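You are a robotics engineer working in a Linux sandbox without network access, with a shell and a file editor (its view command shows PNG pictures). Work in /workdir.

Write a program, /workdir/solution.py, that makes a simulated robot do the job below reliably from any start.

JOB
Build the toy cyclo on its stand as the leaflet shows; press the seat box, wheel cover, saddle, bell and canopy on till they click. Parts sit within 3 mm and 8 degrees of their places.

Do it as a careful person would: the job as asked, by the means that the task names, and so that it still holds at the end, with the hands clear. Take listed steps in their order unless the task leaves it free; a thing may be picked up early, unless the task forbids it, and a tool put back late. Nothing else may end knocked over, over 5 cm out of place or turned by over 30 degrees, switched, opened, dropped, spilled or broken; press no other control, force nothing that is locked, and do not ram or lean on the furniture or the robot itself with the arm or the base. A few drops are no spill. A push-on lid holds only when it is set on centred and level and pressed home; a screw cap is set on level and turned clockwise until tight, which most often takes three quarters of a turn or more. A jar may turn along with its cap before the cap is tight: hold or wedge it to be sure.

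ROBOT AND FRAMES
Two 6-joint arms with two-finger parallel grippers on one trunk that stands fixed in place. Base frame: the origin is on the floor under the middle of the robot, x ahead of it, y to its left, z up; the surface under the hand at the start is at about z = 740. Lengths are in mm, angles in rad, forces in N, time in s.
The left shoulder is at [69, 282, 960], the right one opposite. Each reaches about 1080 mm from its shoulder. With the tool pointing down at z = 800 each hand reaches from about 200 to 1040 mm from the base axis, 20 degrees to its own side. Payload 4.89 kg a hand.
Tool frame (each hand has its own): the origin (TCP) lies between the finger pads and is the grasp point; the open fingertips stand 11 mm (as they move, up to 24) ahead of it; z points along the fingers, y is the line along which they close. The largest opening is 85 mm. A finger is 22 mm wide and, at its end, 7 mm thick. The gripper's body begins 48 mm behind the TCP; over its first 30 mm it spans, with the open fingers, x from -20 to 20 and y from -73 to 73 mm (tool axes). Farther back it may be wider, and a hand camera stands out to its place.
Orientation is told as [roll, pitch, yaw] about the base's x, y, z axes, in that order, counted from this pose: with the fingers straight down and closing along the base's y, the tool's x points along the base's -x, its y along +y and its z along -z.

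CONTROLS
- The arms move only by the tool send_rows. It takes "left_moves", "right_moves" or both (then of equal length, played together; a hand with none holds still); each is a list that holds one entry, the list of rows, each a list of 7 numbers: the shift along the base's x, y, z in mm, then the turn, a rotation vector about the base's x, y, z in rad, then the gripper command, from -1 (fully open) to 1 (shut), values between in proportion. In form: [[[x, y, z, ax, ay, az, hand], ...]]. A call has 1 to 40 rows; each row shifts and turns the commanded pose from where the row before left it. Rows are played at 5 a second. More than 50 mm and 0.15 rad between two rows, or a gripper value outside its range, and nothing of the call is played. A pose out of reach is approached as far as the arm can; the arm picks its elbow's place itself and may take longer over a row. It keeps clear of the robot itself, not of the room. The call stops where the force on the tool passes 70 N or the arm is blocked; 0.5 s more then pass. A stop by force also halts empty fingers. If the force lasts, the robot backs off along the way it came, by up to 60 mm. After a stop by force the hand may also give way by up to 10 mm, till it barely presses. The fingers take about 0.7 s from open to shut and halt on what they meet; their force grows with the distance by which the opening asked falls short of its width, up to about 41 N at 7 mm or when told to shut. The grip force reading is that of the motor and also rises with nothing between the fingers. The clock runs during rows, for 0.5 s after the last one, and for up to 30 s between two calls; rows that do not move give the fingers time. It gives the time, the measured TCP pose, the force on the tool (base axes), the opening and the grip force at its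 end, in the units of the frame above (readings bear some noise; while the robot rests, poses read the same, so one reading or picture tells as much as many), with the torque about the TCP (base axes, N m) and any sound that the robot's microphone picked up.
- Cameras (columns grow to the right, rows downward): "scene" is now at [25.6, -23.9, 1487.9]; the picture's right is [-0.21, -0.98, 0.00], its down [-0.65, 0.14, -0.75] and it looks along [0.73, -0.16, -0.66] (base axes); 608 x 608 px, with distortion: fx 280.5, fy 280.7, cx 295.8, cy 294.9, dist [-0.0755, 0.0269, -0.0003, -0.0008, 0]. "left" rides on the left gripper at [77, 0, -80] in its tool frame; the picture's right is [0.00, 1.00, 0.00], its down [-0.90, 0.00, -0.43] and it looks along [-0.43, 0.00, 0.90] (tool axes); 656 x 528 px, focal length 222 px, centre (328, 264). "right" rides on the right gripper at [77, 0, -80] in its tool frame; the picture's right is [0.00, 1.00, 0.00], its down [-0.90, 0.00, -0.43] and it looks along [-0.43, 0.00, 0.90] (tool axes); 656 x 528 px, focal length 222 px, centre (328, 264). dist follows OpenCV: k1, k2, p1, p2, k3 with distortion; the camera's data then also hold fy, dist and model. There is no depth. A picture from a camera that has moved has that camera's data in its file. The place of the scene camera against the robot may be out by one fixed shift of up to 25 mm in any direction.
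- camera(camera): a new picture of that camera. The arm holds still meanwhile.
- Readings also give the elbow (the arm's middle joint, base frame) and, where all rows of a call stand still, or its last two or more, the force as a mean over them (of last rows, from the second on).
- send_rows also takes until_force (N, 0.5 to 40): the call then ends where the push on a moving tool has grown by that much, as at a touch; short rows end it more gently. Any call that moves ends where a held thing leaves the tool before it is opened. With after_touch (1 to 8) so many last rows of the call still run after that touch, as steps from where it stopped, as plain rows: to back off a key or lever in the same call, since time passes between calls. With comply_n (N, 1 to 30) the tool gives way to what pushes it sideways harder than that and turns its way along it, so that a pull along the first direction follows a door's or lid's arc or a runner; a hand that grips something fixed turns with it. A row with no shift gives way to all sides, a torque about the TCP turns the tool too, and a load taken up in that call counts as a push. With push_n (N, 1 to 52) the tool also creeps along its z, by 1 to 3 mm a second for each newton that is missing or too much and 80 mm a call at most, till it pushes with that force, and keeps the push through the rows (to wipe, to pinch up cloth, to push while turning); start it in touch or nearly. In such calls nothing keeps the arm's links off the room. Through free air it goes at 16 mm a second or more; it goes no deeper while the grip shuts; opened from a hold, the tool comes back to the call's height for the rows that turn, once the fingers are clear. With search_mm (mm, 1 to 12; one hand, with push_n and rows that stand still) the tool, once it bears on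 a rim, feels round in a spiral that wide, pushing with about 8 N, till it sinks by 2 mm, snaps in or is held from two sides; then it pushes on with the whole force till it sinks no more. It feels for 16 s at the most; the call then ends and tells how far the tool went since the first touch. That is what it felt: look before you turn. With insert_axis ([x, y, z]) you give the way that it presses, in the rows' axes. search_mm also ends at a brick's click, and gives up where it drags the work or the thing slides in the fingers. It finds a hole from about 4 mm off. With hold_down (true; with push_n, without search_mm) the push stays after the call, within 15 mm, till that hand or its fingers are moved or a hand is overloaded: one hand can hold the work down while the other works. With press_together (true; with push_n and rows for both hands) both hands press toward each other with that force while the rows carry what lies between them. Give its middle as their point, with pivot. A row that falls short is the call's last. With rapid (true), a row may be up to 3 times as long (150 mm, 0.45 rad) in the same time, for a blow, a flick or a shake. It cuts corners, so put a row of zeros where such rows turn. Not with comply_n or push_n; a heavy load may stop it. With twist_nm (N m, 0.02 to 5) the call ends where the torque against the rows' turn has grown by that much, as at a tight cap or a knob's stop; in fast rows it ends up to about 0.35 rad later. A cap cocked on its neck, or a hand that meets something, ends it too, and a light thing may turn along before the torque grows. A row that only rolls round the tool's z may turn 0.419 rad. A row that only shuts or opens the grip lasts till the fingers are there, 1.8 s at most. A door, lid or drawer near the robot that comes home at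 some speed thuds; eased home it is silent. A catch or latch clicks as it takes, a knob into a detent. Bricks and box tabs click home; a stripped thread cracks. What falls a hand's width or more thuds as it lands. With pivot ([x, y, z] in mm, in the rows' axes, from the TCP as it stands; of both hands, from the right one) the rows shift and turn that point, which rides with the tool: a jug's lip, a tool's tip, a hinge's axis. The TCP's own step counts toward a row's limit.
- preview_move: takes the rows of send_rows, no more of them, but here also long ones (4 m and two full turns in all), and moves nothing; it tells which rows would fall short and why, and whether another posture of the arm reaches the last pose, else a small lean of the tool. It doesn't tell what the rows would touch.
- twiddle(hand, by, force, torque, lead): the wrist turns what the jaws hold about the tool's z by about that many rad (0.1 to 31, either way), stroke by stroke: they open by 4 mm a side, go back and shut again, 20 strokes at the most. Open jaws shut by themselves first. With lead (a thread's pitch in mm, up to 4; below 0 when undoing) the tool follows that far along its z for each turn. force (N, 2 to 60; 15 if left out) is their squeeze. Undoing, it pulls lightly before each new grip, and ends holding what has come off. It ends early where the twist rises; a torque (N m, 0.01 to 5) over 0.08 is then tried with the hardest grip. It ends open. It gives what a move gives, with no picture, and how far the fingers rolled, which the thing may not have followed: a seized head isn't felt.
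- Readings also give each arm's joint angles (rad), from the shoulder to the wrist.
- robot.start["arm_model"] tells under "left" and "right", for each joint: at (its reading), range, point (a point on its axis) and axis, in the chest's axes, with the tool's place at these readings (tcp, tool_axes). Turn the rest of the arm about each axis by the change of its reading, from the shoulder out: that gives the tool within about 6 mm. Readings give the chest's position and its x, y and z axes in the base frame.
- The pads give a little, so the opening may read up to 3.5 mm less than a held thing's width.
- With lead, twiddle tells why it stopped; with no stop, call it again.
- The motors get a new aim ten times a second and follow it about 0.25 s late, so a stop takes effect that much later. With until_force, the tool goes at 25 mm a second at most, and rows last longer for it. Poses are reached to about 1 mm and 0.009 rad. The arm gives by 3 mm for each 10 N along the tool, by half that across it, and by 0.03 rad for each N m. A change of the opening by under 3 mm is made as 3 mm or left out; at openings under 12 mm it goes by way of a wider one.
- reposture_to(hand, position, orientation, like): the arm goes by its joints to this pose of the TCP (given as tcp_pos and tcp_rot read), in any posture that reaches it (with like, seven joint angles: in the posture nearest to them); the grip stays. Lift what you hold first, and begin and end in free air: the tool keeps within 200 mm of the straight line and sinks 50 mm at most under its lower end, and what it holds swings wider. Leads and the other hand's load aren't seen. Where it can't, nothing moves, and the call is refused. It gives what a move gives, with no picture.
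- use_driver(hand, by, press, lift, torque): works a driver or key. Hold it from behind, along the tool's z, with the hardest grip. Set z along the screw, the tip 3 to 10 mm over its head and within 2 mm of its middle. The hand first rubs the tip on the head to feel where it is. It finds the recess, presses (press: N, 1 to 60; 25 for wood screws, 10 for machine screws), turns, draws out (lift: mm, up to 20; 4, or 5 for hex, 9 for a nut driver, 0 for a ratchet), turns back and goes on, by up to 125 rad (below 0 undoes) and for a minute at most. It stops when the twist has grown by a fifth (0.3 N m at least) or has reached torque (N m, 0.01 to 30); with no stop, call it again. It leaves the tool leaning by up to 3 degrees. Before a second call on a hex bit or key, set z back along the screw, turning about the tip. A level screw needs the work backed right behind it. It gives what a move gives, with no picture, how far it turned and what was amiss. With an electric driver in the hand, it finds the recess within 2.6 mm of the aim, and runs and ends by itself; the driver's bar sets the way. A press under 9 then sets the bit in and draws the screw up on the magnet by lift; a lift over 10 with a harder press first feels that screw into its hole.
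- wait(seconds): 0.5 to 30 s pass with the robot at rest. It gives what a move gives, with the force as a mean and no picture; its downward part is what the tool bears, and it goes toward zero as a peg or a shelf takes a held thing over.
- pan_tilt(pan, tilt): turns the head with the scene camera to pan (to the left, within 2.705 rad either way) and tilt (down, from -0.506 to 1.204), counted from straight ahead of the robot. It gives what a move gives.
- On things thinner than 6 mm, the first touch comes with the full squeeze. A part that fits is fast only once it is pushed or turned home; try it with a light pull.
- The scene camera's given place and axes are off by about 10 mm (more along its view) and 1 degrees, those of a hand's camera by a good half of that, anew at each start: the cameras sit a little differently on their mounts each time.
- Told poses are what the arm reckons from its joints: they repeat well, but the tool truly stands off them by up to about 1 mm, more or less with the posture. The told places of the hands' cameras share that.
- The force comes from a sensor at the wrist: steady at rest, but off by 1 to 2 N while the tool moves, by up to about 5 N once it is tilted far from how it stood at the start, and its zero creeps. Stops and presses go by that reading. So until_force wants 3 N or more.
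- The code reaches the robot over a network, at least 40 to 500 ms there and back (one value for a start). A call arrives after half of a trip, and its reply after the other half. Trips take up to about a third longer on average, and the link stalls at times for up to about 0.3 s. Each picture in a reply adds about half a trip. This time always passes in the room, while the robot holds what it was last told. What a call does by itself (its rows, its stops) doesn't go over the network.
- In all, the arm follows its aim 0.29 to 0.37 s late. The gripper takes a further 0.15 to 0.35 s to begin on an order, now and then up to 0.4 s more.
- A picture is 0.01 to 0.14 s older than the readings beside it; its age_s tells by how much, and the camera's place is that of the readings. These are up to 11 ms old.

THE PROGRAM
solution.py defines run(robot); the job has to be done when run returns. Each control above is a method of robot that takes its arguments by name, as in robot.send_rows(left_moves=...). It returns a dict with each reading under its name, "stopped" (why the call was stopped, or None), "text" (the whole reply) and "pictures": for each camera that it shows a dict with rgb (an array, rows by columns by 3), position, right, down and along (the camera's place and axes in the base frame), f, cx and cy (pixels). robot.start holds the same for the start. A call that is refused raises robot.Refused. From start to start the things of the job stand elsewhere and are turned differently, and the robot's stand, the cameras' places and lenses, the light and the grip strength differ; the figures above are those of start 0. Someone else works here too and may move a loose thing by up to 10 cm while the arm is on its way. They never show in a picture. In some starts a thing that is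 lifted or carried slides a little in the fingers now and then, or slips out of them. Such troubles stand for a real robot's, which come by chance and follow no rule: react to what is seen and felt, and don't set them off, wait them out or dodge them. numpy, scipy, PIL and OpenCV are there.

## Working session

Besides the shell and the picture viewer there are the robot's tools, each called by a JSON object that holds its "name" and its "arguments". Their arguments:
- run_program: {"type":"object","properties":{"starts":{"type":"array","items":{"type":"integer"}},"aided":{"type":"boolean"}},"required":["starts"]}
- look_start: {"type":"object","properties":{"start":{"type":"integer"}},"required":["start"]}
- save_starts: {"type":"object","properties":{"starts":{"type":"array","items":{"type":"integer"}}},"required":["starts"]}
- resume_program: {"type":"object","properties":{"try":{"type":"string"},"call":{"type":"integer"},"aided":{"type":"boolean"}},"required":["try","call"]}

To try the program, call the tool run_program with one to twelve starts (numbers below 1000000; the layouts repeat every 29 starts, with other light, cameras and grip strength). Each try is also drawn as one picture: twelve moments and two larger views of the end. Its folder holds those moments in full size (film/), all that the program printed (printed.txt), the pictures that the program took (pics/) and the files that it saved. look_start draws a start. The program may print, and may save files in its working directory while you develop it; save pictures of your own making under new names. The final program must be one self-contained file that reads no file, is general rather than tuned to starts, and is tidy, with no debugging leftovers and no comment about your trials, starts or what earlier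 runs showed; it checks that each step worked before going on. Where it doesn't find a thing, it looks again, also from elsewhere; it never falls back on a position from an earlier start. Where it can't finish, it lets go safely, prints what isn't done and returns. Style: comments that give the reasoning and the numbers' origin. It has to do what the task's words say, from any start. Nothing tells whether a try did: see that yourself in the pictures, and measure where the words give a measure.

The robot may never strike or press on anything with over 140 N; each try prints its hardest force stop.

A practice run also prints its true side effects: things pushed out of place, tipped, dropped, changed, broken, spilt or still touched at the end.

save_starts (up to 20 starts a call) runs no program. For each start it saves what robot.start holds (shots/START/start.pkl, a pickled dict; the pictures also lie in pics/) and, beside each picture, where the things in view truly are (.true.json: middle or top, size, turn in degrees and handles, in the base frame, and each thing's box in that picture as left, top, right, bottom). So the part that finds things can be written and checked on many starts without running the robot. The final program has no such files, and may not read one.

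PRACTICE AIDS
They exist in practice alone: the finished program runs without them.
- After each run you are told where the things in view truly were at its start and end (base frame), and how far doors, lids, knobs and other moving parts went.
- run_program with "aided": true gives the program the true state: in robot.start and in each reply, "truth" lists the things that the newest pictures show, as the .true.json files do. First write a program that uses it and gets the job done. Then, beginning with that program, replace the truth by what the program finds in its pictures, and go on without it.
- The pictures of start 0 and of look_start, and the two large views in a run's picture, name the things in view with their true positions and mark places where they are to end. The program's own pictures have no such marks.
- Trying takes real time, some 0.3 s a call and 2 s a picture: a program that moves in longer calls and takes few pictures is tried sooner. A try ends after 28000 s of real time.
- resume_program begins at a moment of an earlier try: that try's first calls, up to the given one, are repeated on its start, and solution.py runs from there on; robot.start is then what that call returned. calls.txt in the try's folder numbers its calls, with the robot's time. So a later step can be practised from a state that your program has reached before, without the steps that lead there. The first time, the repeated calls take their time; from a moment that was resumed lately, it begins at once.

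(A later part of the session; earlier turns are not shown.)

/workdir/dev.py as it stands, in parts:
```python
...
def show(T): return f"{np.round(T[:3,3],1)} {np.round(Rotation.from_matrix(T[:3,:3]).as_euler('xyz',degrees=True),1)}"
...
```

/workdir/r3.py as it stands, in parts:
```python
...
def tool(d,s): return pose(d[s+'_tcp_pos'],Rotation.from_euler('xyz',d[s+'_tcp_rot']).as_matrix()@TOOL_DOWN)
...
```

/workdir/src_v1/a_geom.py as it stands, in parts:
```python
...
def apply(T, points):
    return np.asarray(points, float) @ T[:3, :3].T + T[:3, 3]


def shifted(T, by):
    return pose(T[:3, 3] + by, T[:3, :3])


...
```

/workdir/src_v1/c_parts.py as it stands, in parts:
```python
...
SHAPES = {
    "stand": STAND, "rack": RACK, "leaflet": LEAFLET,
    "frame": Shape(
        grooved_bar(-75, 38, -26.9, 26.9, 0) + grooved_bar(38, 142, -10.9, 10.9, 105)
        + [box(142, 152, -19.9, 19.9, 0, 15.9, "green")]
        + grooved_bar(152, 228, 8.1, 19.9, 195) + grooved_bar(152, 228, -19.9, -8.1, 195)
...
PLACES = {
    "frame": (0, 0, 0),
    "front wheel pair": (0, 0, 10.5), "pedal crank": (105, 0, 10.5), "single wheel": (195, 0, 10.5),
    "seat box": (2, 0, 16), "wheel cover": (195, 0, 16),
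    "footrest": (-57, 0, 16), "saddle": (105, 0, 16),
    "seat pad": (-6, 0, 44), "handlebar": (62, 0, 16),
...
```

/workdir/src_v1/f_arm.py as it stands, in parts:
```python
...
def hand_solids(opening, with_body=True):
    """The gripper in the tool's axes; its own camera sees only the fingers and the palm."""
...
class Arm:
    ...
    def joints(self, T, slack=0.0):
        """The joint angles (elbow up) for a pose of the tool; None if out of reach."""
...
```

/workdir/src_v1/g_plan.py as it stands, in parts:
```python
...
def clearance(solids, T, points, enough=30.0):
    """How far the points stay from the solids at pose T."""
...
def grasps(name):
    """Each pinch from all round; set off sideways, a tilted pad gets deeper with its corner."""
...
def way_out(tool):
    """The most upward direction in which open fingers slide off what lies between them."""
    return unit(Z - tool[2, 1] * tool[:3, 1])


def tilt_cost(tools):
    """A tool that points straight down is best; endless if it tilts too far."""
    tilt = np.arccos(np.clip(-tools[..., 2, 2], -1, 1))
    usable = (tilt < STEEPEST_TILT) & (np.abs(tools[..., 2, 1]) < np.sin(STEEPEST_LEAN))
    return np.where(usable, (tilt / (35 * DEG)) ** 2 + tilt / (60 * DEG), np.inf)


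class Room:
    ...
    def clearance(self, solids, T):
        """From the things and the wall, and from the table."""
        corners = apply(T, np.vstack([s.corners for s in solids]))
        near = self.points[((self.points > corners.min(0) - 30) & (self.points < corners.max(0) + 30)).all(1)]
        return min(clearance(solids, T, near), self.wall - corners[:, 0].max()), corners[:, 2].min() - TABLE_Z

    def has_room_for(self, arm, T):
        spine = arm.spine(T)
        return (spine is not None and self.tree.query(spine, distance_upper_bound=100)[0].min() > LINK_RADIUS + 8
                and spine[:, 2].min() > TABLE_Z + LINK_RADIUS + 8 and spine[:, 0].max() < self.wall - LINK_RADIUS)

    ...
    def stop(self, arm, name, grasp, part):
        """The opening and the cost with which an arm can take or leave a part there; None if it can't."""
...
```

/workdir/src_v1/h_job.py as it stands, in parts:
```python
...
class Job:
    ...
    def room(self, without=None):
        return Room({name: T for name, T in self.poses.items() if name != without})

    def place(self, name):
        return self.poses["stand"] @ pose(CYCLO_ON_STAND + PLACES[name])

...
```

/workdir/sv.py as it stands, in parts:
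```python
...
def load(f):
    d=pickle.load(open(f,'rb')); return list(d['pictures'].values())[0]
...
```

View /workdir/v/l1.png

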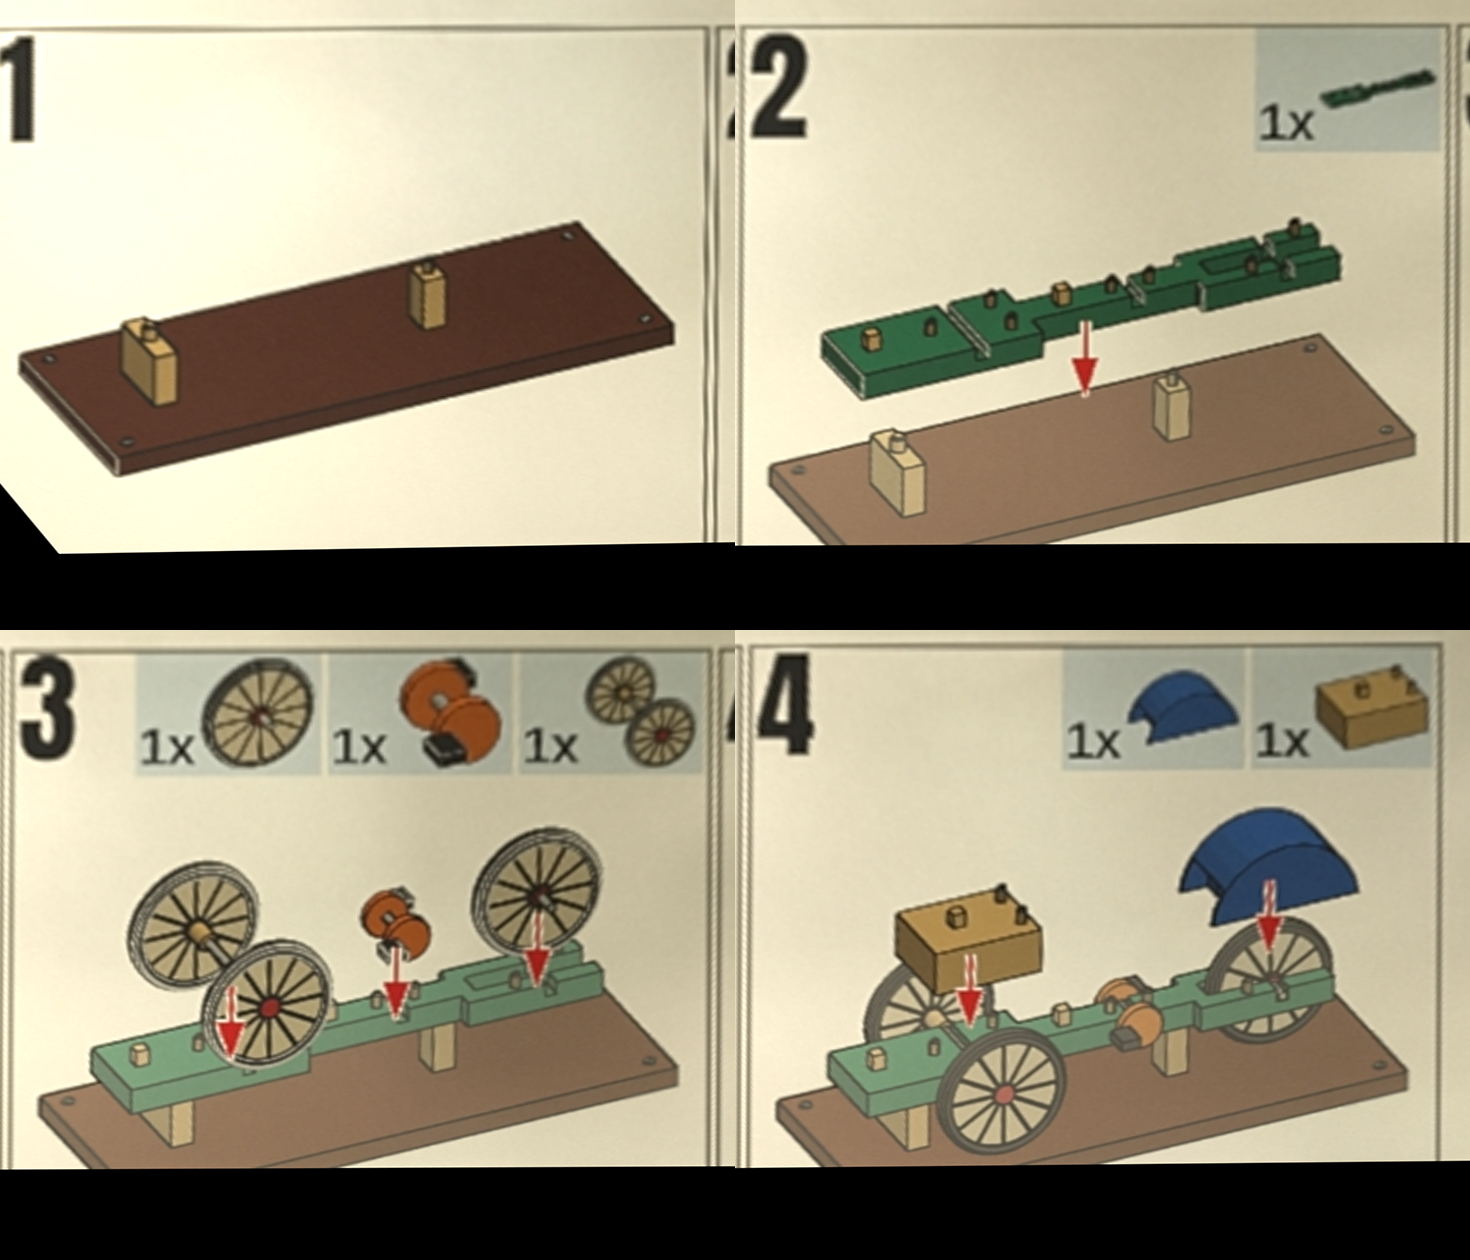

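View /workdir/v/l2.png

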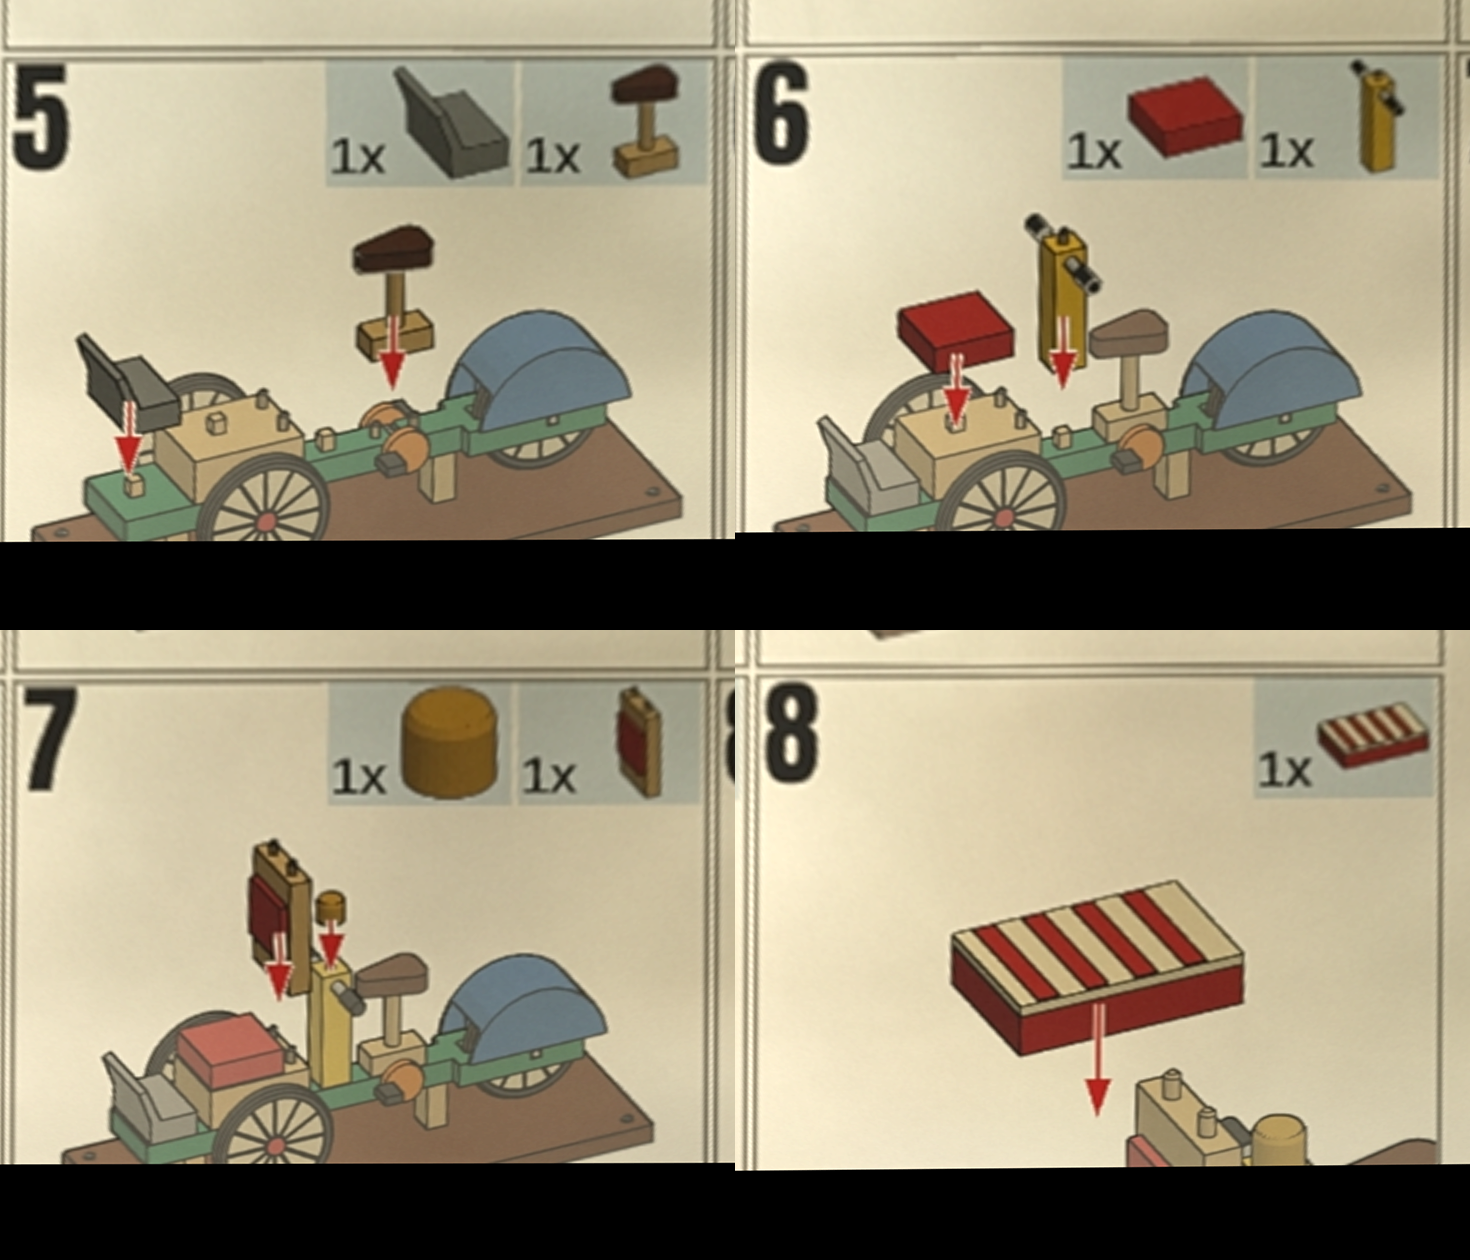

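View /workdir/v/l3.png

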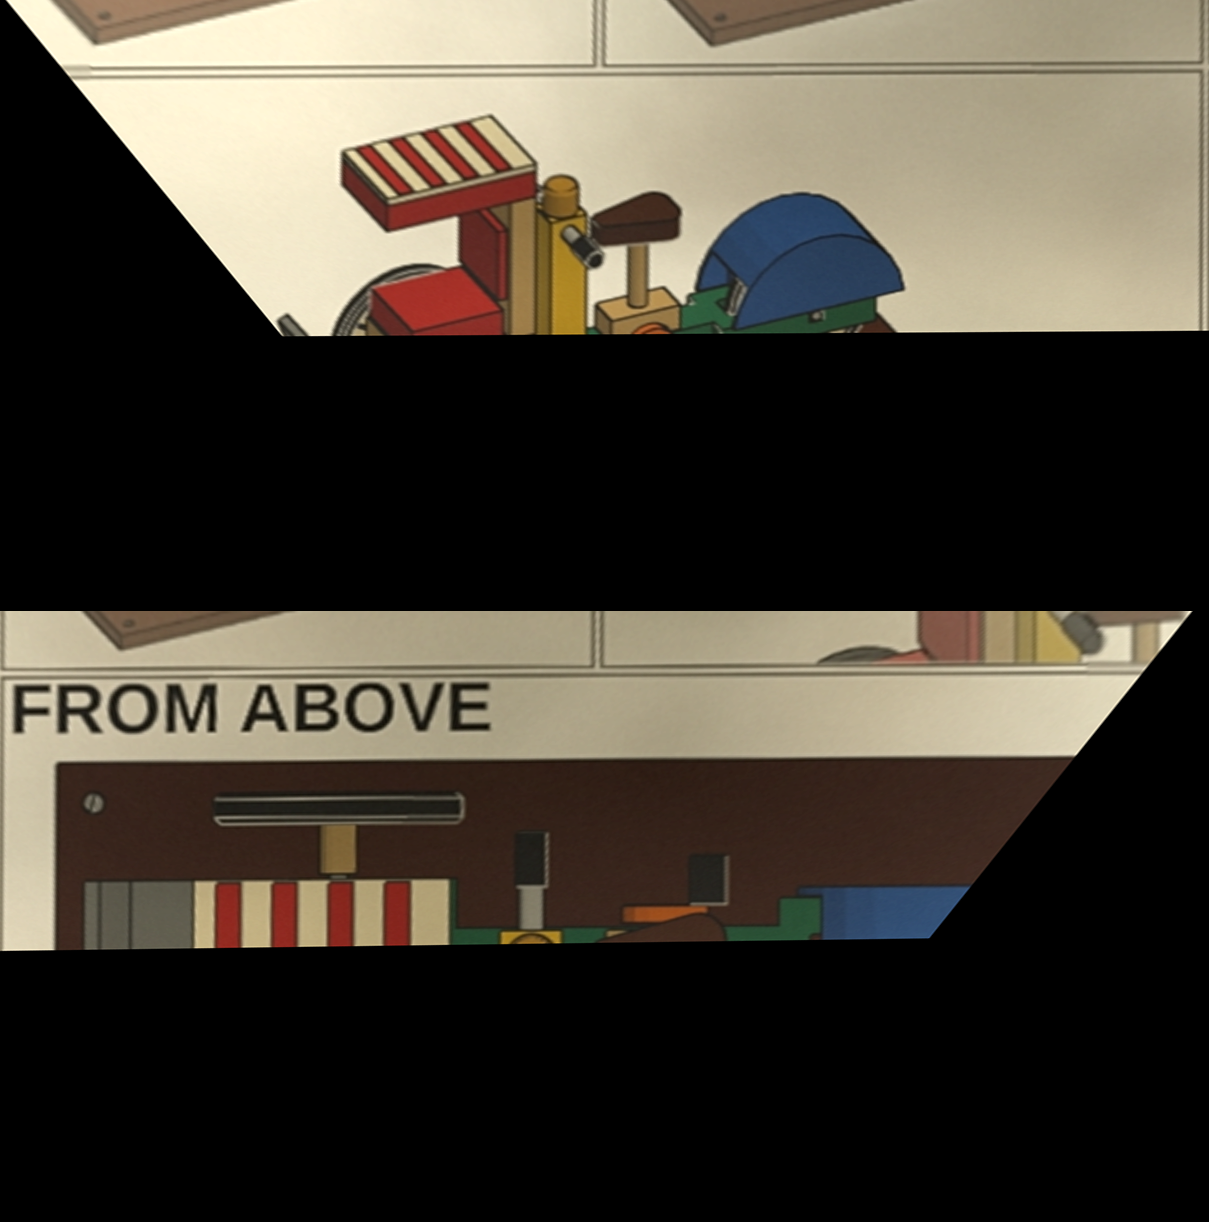

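```bash
cd /workdir && cat > t13.py <<'E'
from dev import *
class R: pass
def why(room,a,n,g,P):
    T=P@g.tool; s=room.stop(a,n,g,P)
    return (int(a.joints(T) is not None),int(a.joints(shifted(T,70*way_out(T))) is not None),np.round(room.clearance(hand_solids(round(g.width)),T),1).tolist(),round(float(clearance(hand_solids(round(g.width)),T,apply(P,SHAPES[n].points))),1),int(room.has_room_for(a,T)),s and (s.opening,round(float(s.cost),1)))
r=R(); r.start=pickle.load(open('shots/3/start.pkl','rb')); j=Job(r); j.poses=pickle.load(open(f'poses51.pkl','rb'))
for n,T in j.poses.items(): print(n,show(T))
for n in list(PLACES)[:10]: j.poses[n]=j.place(n); j.built.append(n)
n='bell'; room=j.room(n); print(room.wall)
for g in grasps(n)[:288]:
    T=j.poses[n]@g.tool
    if tilt_cost(T)<2 and g.cost==0: print(g.tool[:3,2],g.tool[:3,0],why(room,j.arms[1],n,g,j.poses[n]),why(room,j.arms[1],n,g,j.place(n)))
E
python3 t13.py; python3 - <<'E'
import json,glob,numpy as np
for s in range(29):
    f=glob.glob(f'/workdir/shots/{s}/pics/*scene*.true.json')
    if not f: continue
    d=json.load(open(f[0])); d=d['things'] if isinstance(d,dict) and 'things' in d else d
    print(s,' '.join(f"{t['name'][:8]}({t['centre'][0]:.0f},{t['centre'][1]:.0f})" for t in d))
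E
```

```text
stand [819.9  22.3 739.9] [ -0.   0. -90.]
leaflet [1100.9 -115.7  738.9] [ -0.2   0.  178.5]
rack [860.1 275.1 740.1] [ -0.   -0.  -90.3]
single wheel [860.1 275.2 785.8] [ -0.  -15.  -90.3]
pedal crank [775.1 275.6 785.8] [ -0.  -15.  -90.3]
front wheel pair [965.1 274.6 785.8] [ -0.  -15.  -90.3]
frame [849.  162.8 740.1] [-0.   0.1  4.4]
wheel cover [ 928.2 -212.4  740. ] [-0.   0.  84.6]
seat pad [ 742.5 -344.4  740. ] [ -0.  -0. -25.]
canopy [934.2   4.6 740.1] [  0.   -0.  176.9]
handlebar [ 810.1 -507.2  740. ] [ 0.  -0.  71.4]
backrest [ 613.3 -198.   740. ] [-0.  -0.  -0.7]
seat box [ 939.2 -354.4  739.8] [-0.  -0.  65.1]
saddle [ 911.1 -521.1  752.7] [ 90.2  -9.3 147.3]
footrest [ 648.6 -117.9  740.1] [ 0.   0.  82.9]
bell [ 984.6 -268.5  740. ] [  0.    0.  128.8]
1292.328132947032
[ 0.  0. -1.] [-1.  0.  0.] (0, 0, [30.0, 2.5], 0.1, 0, None) (1, 1, [2.6, 142.4], 0.1, 1, (37.9, 1.1))
[ 0.  0. -1.] [ 1. -0.  0.] (0, 0, [30.0, 2.5], 0.1, 0, None) (1, 1, [2.6, 142.4], 0.1, 1, (37.9, 1.1))
[-0.13  0.   -0.99] [-0.99  0.    0.13] (0, 0, [30.0, 1.1], 0.1, 1, None) (1, 1, [1.3, 141.0], 0.1, 1, (37.9, 1.7))
[-0.13  0.   -0.99] [ 0.99  0.   -0.13] (0, 0, [30.0, 1.1], 0.1, 1, None) (1, 1, [1.3, 141.0], 0.1, 1, (37.9, 1.7))
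[-0.26  0.   -0.97] [-0.97  0.    0.26] (1, 1, [30.0, -0.2], 0.1, 1, None) (1, 1, [-0.0, 139.7], 0.1, 1, None)
[-0.26  0.   -0.97] [ 0.97  0.   -0.26] (1, 1, [30.0, -0.2], 0.1, 1, None) (1, 1, [-0.0, 139.7], 0.1, 1, None)
[-0.38  0.   -0.92] [-0.92  0.    0.38] (1, 1, [30.0, -1.4], 0.1, 1, None) (1, 1, [-0.5, 138.5], 0.1, 1, None)
[-0.38  0.   -0.92] [ 0.92  0.   -0.38] (1, 1, [30.0, -1.4], 0.1, 1, None) (1, 1, [-0.5, 138.5], 0.1, 1, None)
[-0.5   0.   -0.87] [-0.87  0.    0.5 ] (1, 1, [30.0, -2.4], 0.1, 1, None) (1, 1, [-0.9, 137.5], 0.1, 1, None)
[-0.5   0.   -0.87] [ 0.87  0.   -0.5 ] (1, 1, [21.6, -2.4], 0.1, 1, None) (1, 1, [-0.9, 137.5], 0.1, 1, None)
[-0.61  0.   -0.79] [-0.79  0.    0.61] (1, 1, [25.7, -3.3], 0.1, 0, None) (1, 1, [-0.9, 136.6], 0.1, 1, None)
[-0.61  0.   -0.79] [ 0.79  0.   -0.61] (1, 1, [7.9, -3.3], 0.1, 0, None) (1, 1, [-0.9, 136.6], 0.1, 1, None)
[ 0.61  0.   -0.79] [-0.79  0.   -0.61] (0, 0, [30.0, -3.3], 0.1, 0, None) (0, 0, [-0.9, 136.6], 0.1, 0, None)
[ 0.61  0.   -0.79] [ 0.79 -0.    0.61] (0, 0, [30.0, -3.3], 0.1, 0, None) (0, 0, [-0.9, 136.6], 0.1, 0, None)
[ 0.5   0.   -0.87] [-0.87  0.   -0.5 ] (0, 0, [30.0, -2.4], 0.1, 0, None) (0, 0, [-0.9, 137.5], 0.1, 1, None)
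[ 0.5   0.   -0.87] [ 0.87 -0.    0.5 ] (0, 0, [30.0, -2.4], 0.1, 0, None) (0, 0, [-0.9, 137.5], 0.1, 1, None)
[ 0.38  0.   -0.92] [-0.92  0.   -0.38] (0, 0, [30.0, -1.4], 0.1, 0, None) (1, 0, [-0.3, 138.5], 0.1, 1, None)
[ 0.38  0.   -0.92] [ 0.92 -0.    0.38] (0, 0, [30.0, -1.4], 0.1, 0, None) (1, 0, [-0.3, 138.5], 0.1, 1, None)
[ 0.26  0.   -0.97] [-0.97  0.   -0.26] (0, 0, [30.0, -0.2], 0.1, 0, None) (1, 1, [-0.0, 139.7], 0.1, 1, None)
[ 0.26  0.   -0.97] [ 0.97 -0.    0.26] (0, 0, [30.0, -0.2], 0.1, 0, None) (1, 1, [-0.0, 139.7], 0.1, 1, None)
[ 0.13  0.   -0.99] [-0.99  0.   -0.13] (0, 0, [30.0, 1.1], 0.1, 0, None) (1, 1, [1.3, 141.0], 0.1, 1, (37.9, 1.7))
[ 0.13  0.   -0.99] [ 0.99 -0.    0.13] (0, 0, [30.0, 1.1], 0.1, 0, None) (1, 1, [1.3, 141.0], 0.1, 1, (37.9, 1.7))
0 cyclo fr(610,113) front wh(815,274) pedal cr(625,276) single w(710,276) footrest(802,-330) handleba(753,-402) seat pad(805,-46) backrest(786,-210) seat box(879,-179) wheel co(855,-503) saddle(722,-554) bell(630,-461) canopy(830,72)
1 cyclo fr(593,361) front wh(865,374) pedal cr(675,376) single w(760,376) footrest(788,-229) handleba(765,-341) seat pad(831,-445) backrest(946,-349) seat box(687,-480) wheel co(897,18) saddle(574,-230) bell(684,-197) canopy(911,199)
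2 cyclo fr(636,250) front wh(715,424) pedal cr(525,426) single w(610,426) footrest(598,-207) handleba(536,-268) seat pad(767,-204) backrest(679,-193) seat box(419,-15) wheel co(446,-347) saddle(638,-408) bell(711,-298) canopy(684,39) leaflet(927,-11)
3 cyclo fr(488,177) front wh(765,374) pedal cr(575,376) single w(660,376) footrest(892,-225) handleba(667,-397) seat pad(913,-357) backrest(708,-313) seat box(738,-226) wheel co(780,40) saddle(570,-272) bell(828,-289) canopy(463,-45) leaflet(1008,45)
4 cyclo fr(493,109) front wh(815,324) pedal cr(625,326) single w(710,326) footrest(770,-107) handleba(835,-316) seat pad(728,-295) backrest(619,-279) seat box(578,-420) wheel co(540,-180) saddle(877,-151) bell(918,-234) canopy(785,187)
5 cyclo fr(461,168) front wh(715,374) pedal cr(525,376) single w(610,376) footrest(716,259) handleba(544,-392) seat pad(872,-225) backrest(659,-207) seat box(348,-371) wheel co(744,-83) saddle(790,-417) bell(433,-357) canopy(695,25)
6 cyclo fr(631,245) front wh(765,374) pedal cr(575,376) single w(660,376) footrest(655,-277) handleba(625,-365) seat pad(831,-43) backrest(724,38) seat box(666,-459) wheel co(455,-377) saddle(840,-137) bell(795,-386) canopy(416,3)
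7 cyclo fr(941,79) front wh(865,425) pedal cr(675,426) single w(760,426) footrest(549,-18) handleba(911,-212) seat pad(847,50) backrest(746,-245) seat box(841,-82) wheel co(673,-349) saddle(622,-143) bell(928,-302) canopy(590,204)
8 cyclo fr(852,159) front wh(915,274) pedal cr(725,276) single w(810,276) footrest(739,-458) handleba(832,-450) seat pad(961,-123) backrest(721,-306) seat box(636,-249) wheel co(789,-594) saddle(958,-326) bell(886,-242) canopy(950,-1)
9 cyclo fr(540,220) front wh(815,224) pedal cr(625,226) single w(710,226) footrest(771,-300) handleba(618,-413) seat pad(817,-154) backrest(751,-418) seat box(484,-380) wheel co(590,-518) saddle(835,-561) bell(746,-476) canopy(773,106) leaflet(1004,-235)
10 cyclo fr(570,181) front wh(865,324) pedal cr(675,326) single w(760,326) footrest(908,-323) handleba(726,-322) seat pad(897,77) backrest(847,-45) seat box(942,-188) wheel co(546,-82) saddle(630,-201) bell(653,-283) canopy(937,174)
11 cyclo fr(668,25) front wh(915,224) pedal cr(725,226) single w(810,226) footrest(944,-23) handleba(931,-517) seat pad(675,-307) backrest(978,-328) seat box(894,-399) wheel co(901,-133) saddle(873,-674) bell(716,-577) canopy(966,89)
12 cyclo fr(767,155) front wh(815,324) pedal cr(625,326) single w(710,326) footrest(512,-119) handleba(749,-416) seat pad(791,-202) backrest(813,-275) seat box(545,-321) wheel co(896,-370) saddle(520,-222) bell(695,-244) canopy(841,-51)
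13 cyclo fr(742,149) front wh(865,274) pedal cr(675,276) single w(760,276) footrest(788,-330) handleba(830,-394) seat pad(866,-62) backrest(827,-263) seat box(999,-384) wheel co(610,-254) saddle(687,-473) bell(789,-469) canopy(560,-54)
14 cyclo fr(837,246) front wh(865,374) pedal cr(675,376) single w(760,376) footrest(934,-10) handleba(736,-341) seat pad(842,-47) backrest(878,-238) seat box(950,-425) wheel co(496,-412) saddle(605,-474) bell(669,-224) canopy(559,28)
15 cyclo fr(694,119) front wh(915,274) pedal cr(725,276) single w(810,276) footrest(962,-278) handleba(733,-357) seat pad(616,-211) backrest(653,-293) seat box(904,-157) wheel co(785,-444) saddle(853,-272) bell(800,-574) canopy(927,55)
16 cyclo fr(347,132) front wh(715,325) pedal cr(525,326) single w(610,326) footrest(791,91) handleba(717,-409) seat pad(511,-430) backrest(431,-303) seat box(524,-330) wheel co(724,-306) saddle(630,-528) bell(366,-183) canopy(740,-190)
17 cyclo fr(545,64) front wh(715,225) pedal cr(525,226) single w(610,226) footrest(710,-403) handleba(504,-475) seat pad(685,-206) backrest(656,-581) seat box(442,-324) wheel co(776,-245) saddle(542,-573) bell(500,-521) canopy(726,-95)
18 cyclo fr(485,64) front wh(815,274) pedal cr(625,276) single w(710,276) footrest(778,132) handleba(803,-437) seat pad(879,-49) backrest(760,-304) seat box(660,-607) wheel co(511,-278) saddle(743,-383) bell(891,-338) canopy(861,-252)
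19 cyclo fr(425,137) front wh(715,324) pedal cr(525,326) single w(610,326) footrest(869,-384) handleba(681,-296) seat pad(425,-232) backrest(738,-446) seat box(598,-483) wheel co(370,-83) saddle(525,-319) bell(647,-135) canopy(682,93)
20 cyclo fr(774,221) front wh(815,324) pedal cr(625,326) single w(710,326) footrest(822,-316) handleba(654,-391) seat pad(538,-468) backrest(613,-264) seat box(809,-96) wheel co(565,-145) saddle(764,-467) bell(942,-414) canopy(543,102)
21 cyclo fr(571,41) front wh(865,274) pedal cr(675,276) single w(760,276) footrest(767,-377) handleba(711,-519) seat pad(890,-363) backrest(562,-388) seat box(880,-195) wheel co(663,-353) saddle(617,-206) bell(887,-464) canopy(868,-72)
22 cyclo fr(925,169) front wh(965,275) pedal cr(775,276) single w(860,276) footrest(648,-122) handleba(811,-507) seat pad(743,-344) backrest(611,-198) seat box(940,-354) wheel co(928,-212) saddle(931,-493) bell(985,-268) canopy(934,5)
23 cyclo fr(551,203) front wh(765,374) pedal cr(575,376) single w(660,376) footrest(766,-102) handleba(610,-263) seat pad(620,-421) backrest(799,-331) seat box(467,-376) wheel co(497,-142) saddle(426,-267) bell(699,-327) canopy(752,185)
24 cyclo fr(551,155) front wh(815,274) pedal cr(625,276) single w(710,276) footrest(828,-344) handleba(762,-418) seat pad(810,-488) backrest(483,-270) seat box(555,-171) wheel co(731,-339) saddle(542,-501) bell(660,-604) canopy(794,-6)
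25 cyclo fr(714,210) front wh(865,374) pedal cr(675,376) single w(760,376) footrest(925,65) handleba(904,-286) seat pad(810,-439) backrest(935,-159) seat box(841,-132) wheel co(619,-180) saddle(529,-59) bell(813,-212) canopy(549,57)
26 cyclo fr(641,241) front wh(765,374) pedal cr(575,376) single w(660,376) footrest(838,5) handleba(803,-299) seat pad(768,-109) backrest(624,-288) seat box(431,-273) wheel co(580,-404) saddle(710,-257) bell(427,-183) canopy(756,89)
27 cyclo fr(694,205) front wh(765,324) pedal cr(575,326) single w(660,326) footrest(499,-117) handleba(650,-335) seat pad(800,-158) backrest(429,-154) seat box(540,-425) wheel co(844,-297) saddle(519,-233) bell(622,-279) canopy(469,56)
28 cyclo fr(666,154) front wh(765,325) pedal cr(575,326) single w(660,326) footrest(752,-210) handleba(628,-394) seat pad(692,-498) backrest(827,-300) seat box(456,-94) wheel co(588,-578) saddle(446,-260) bell(565,-243) canopy(790,-14)
```

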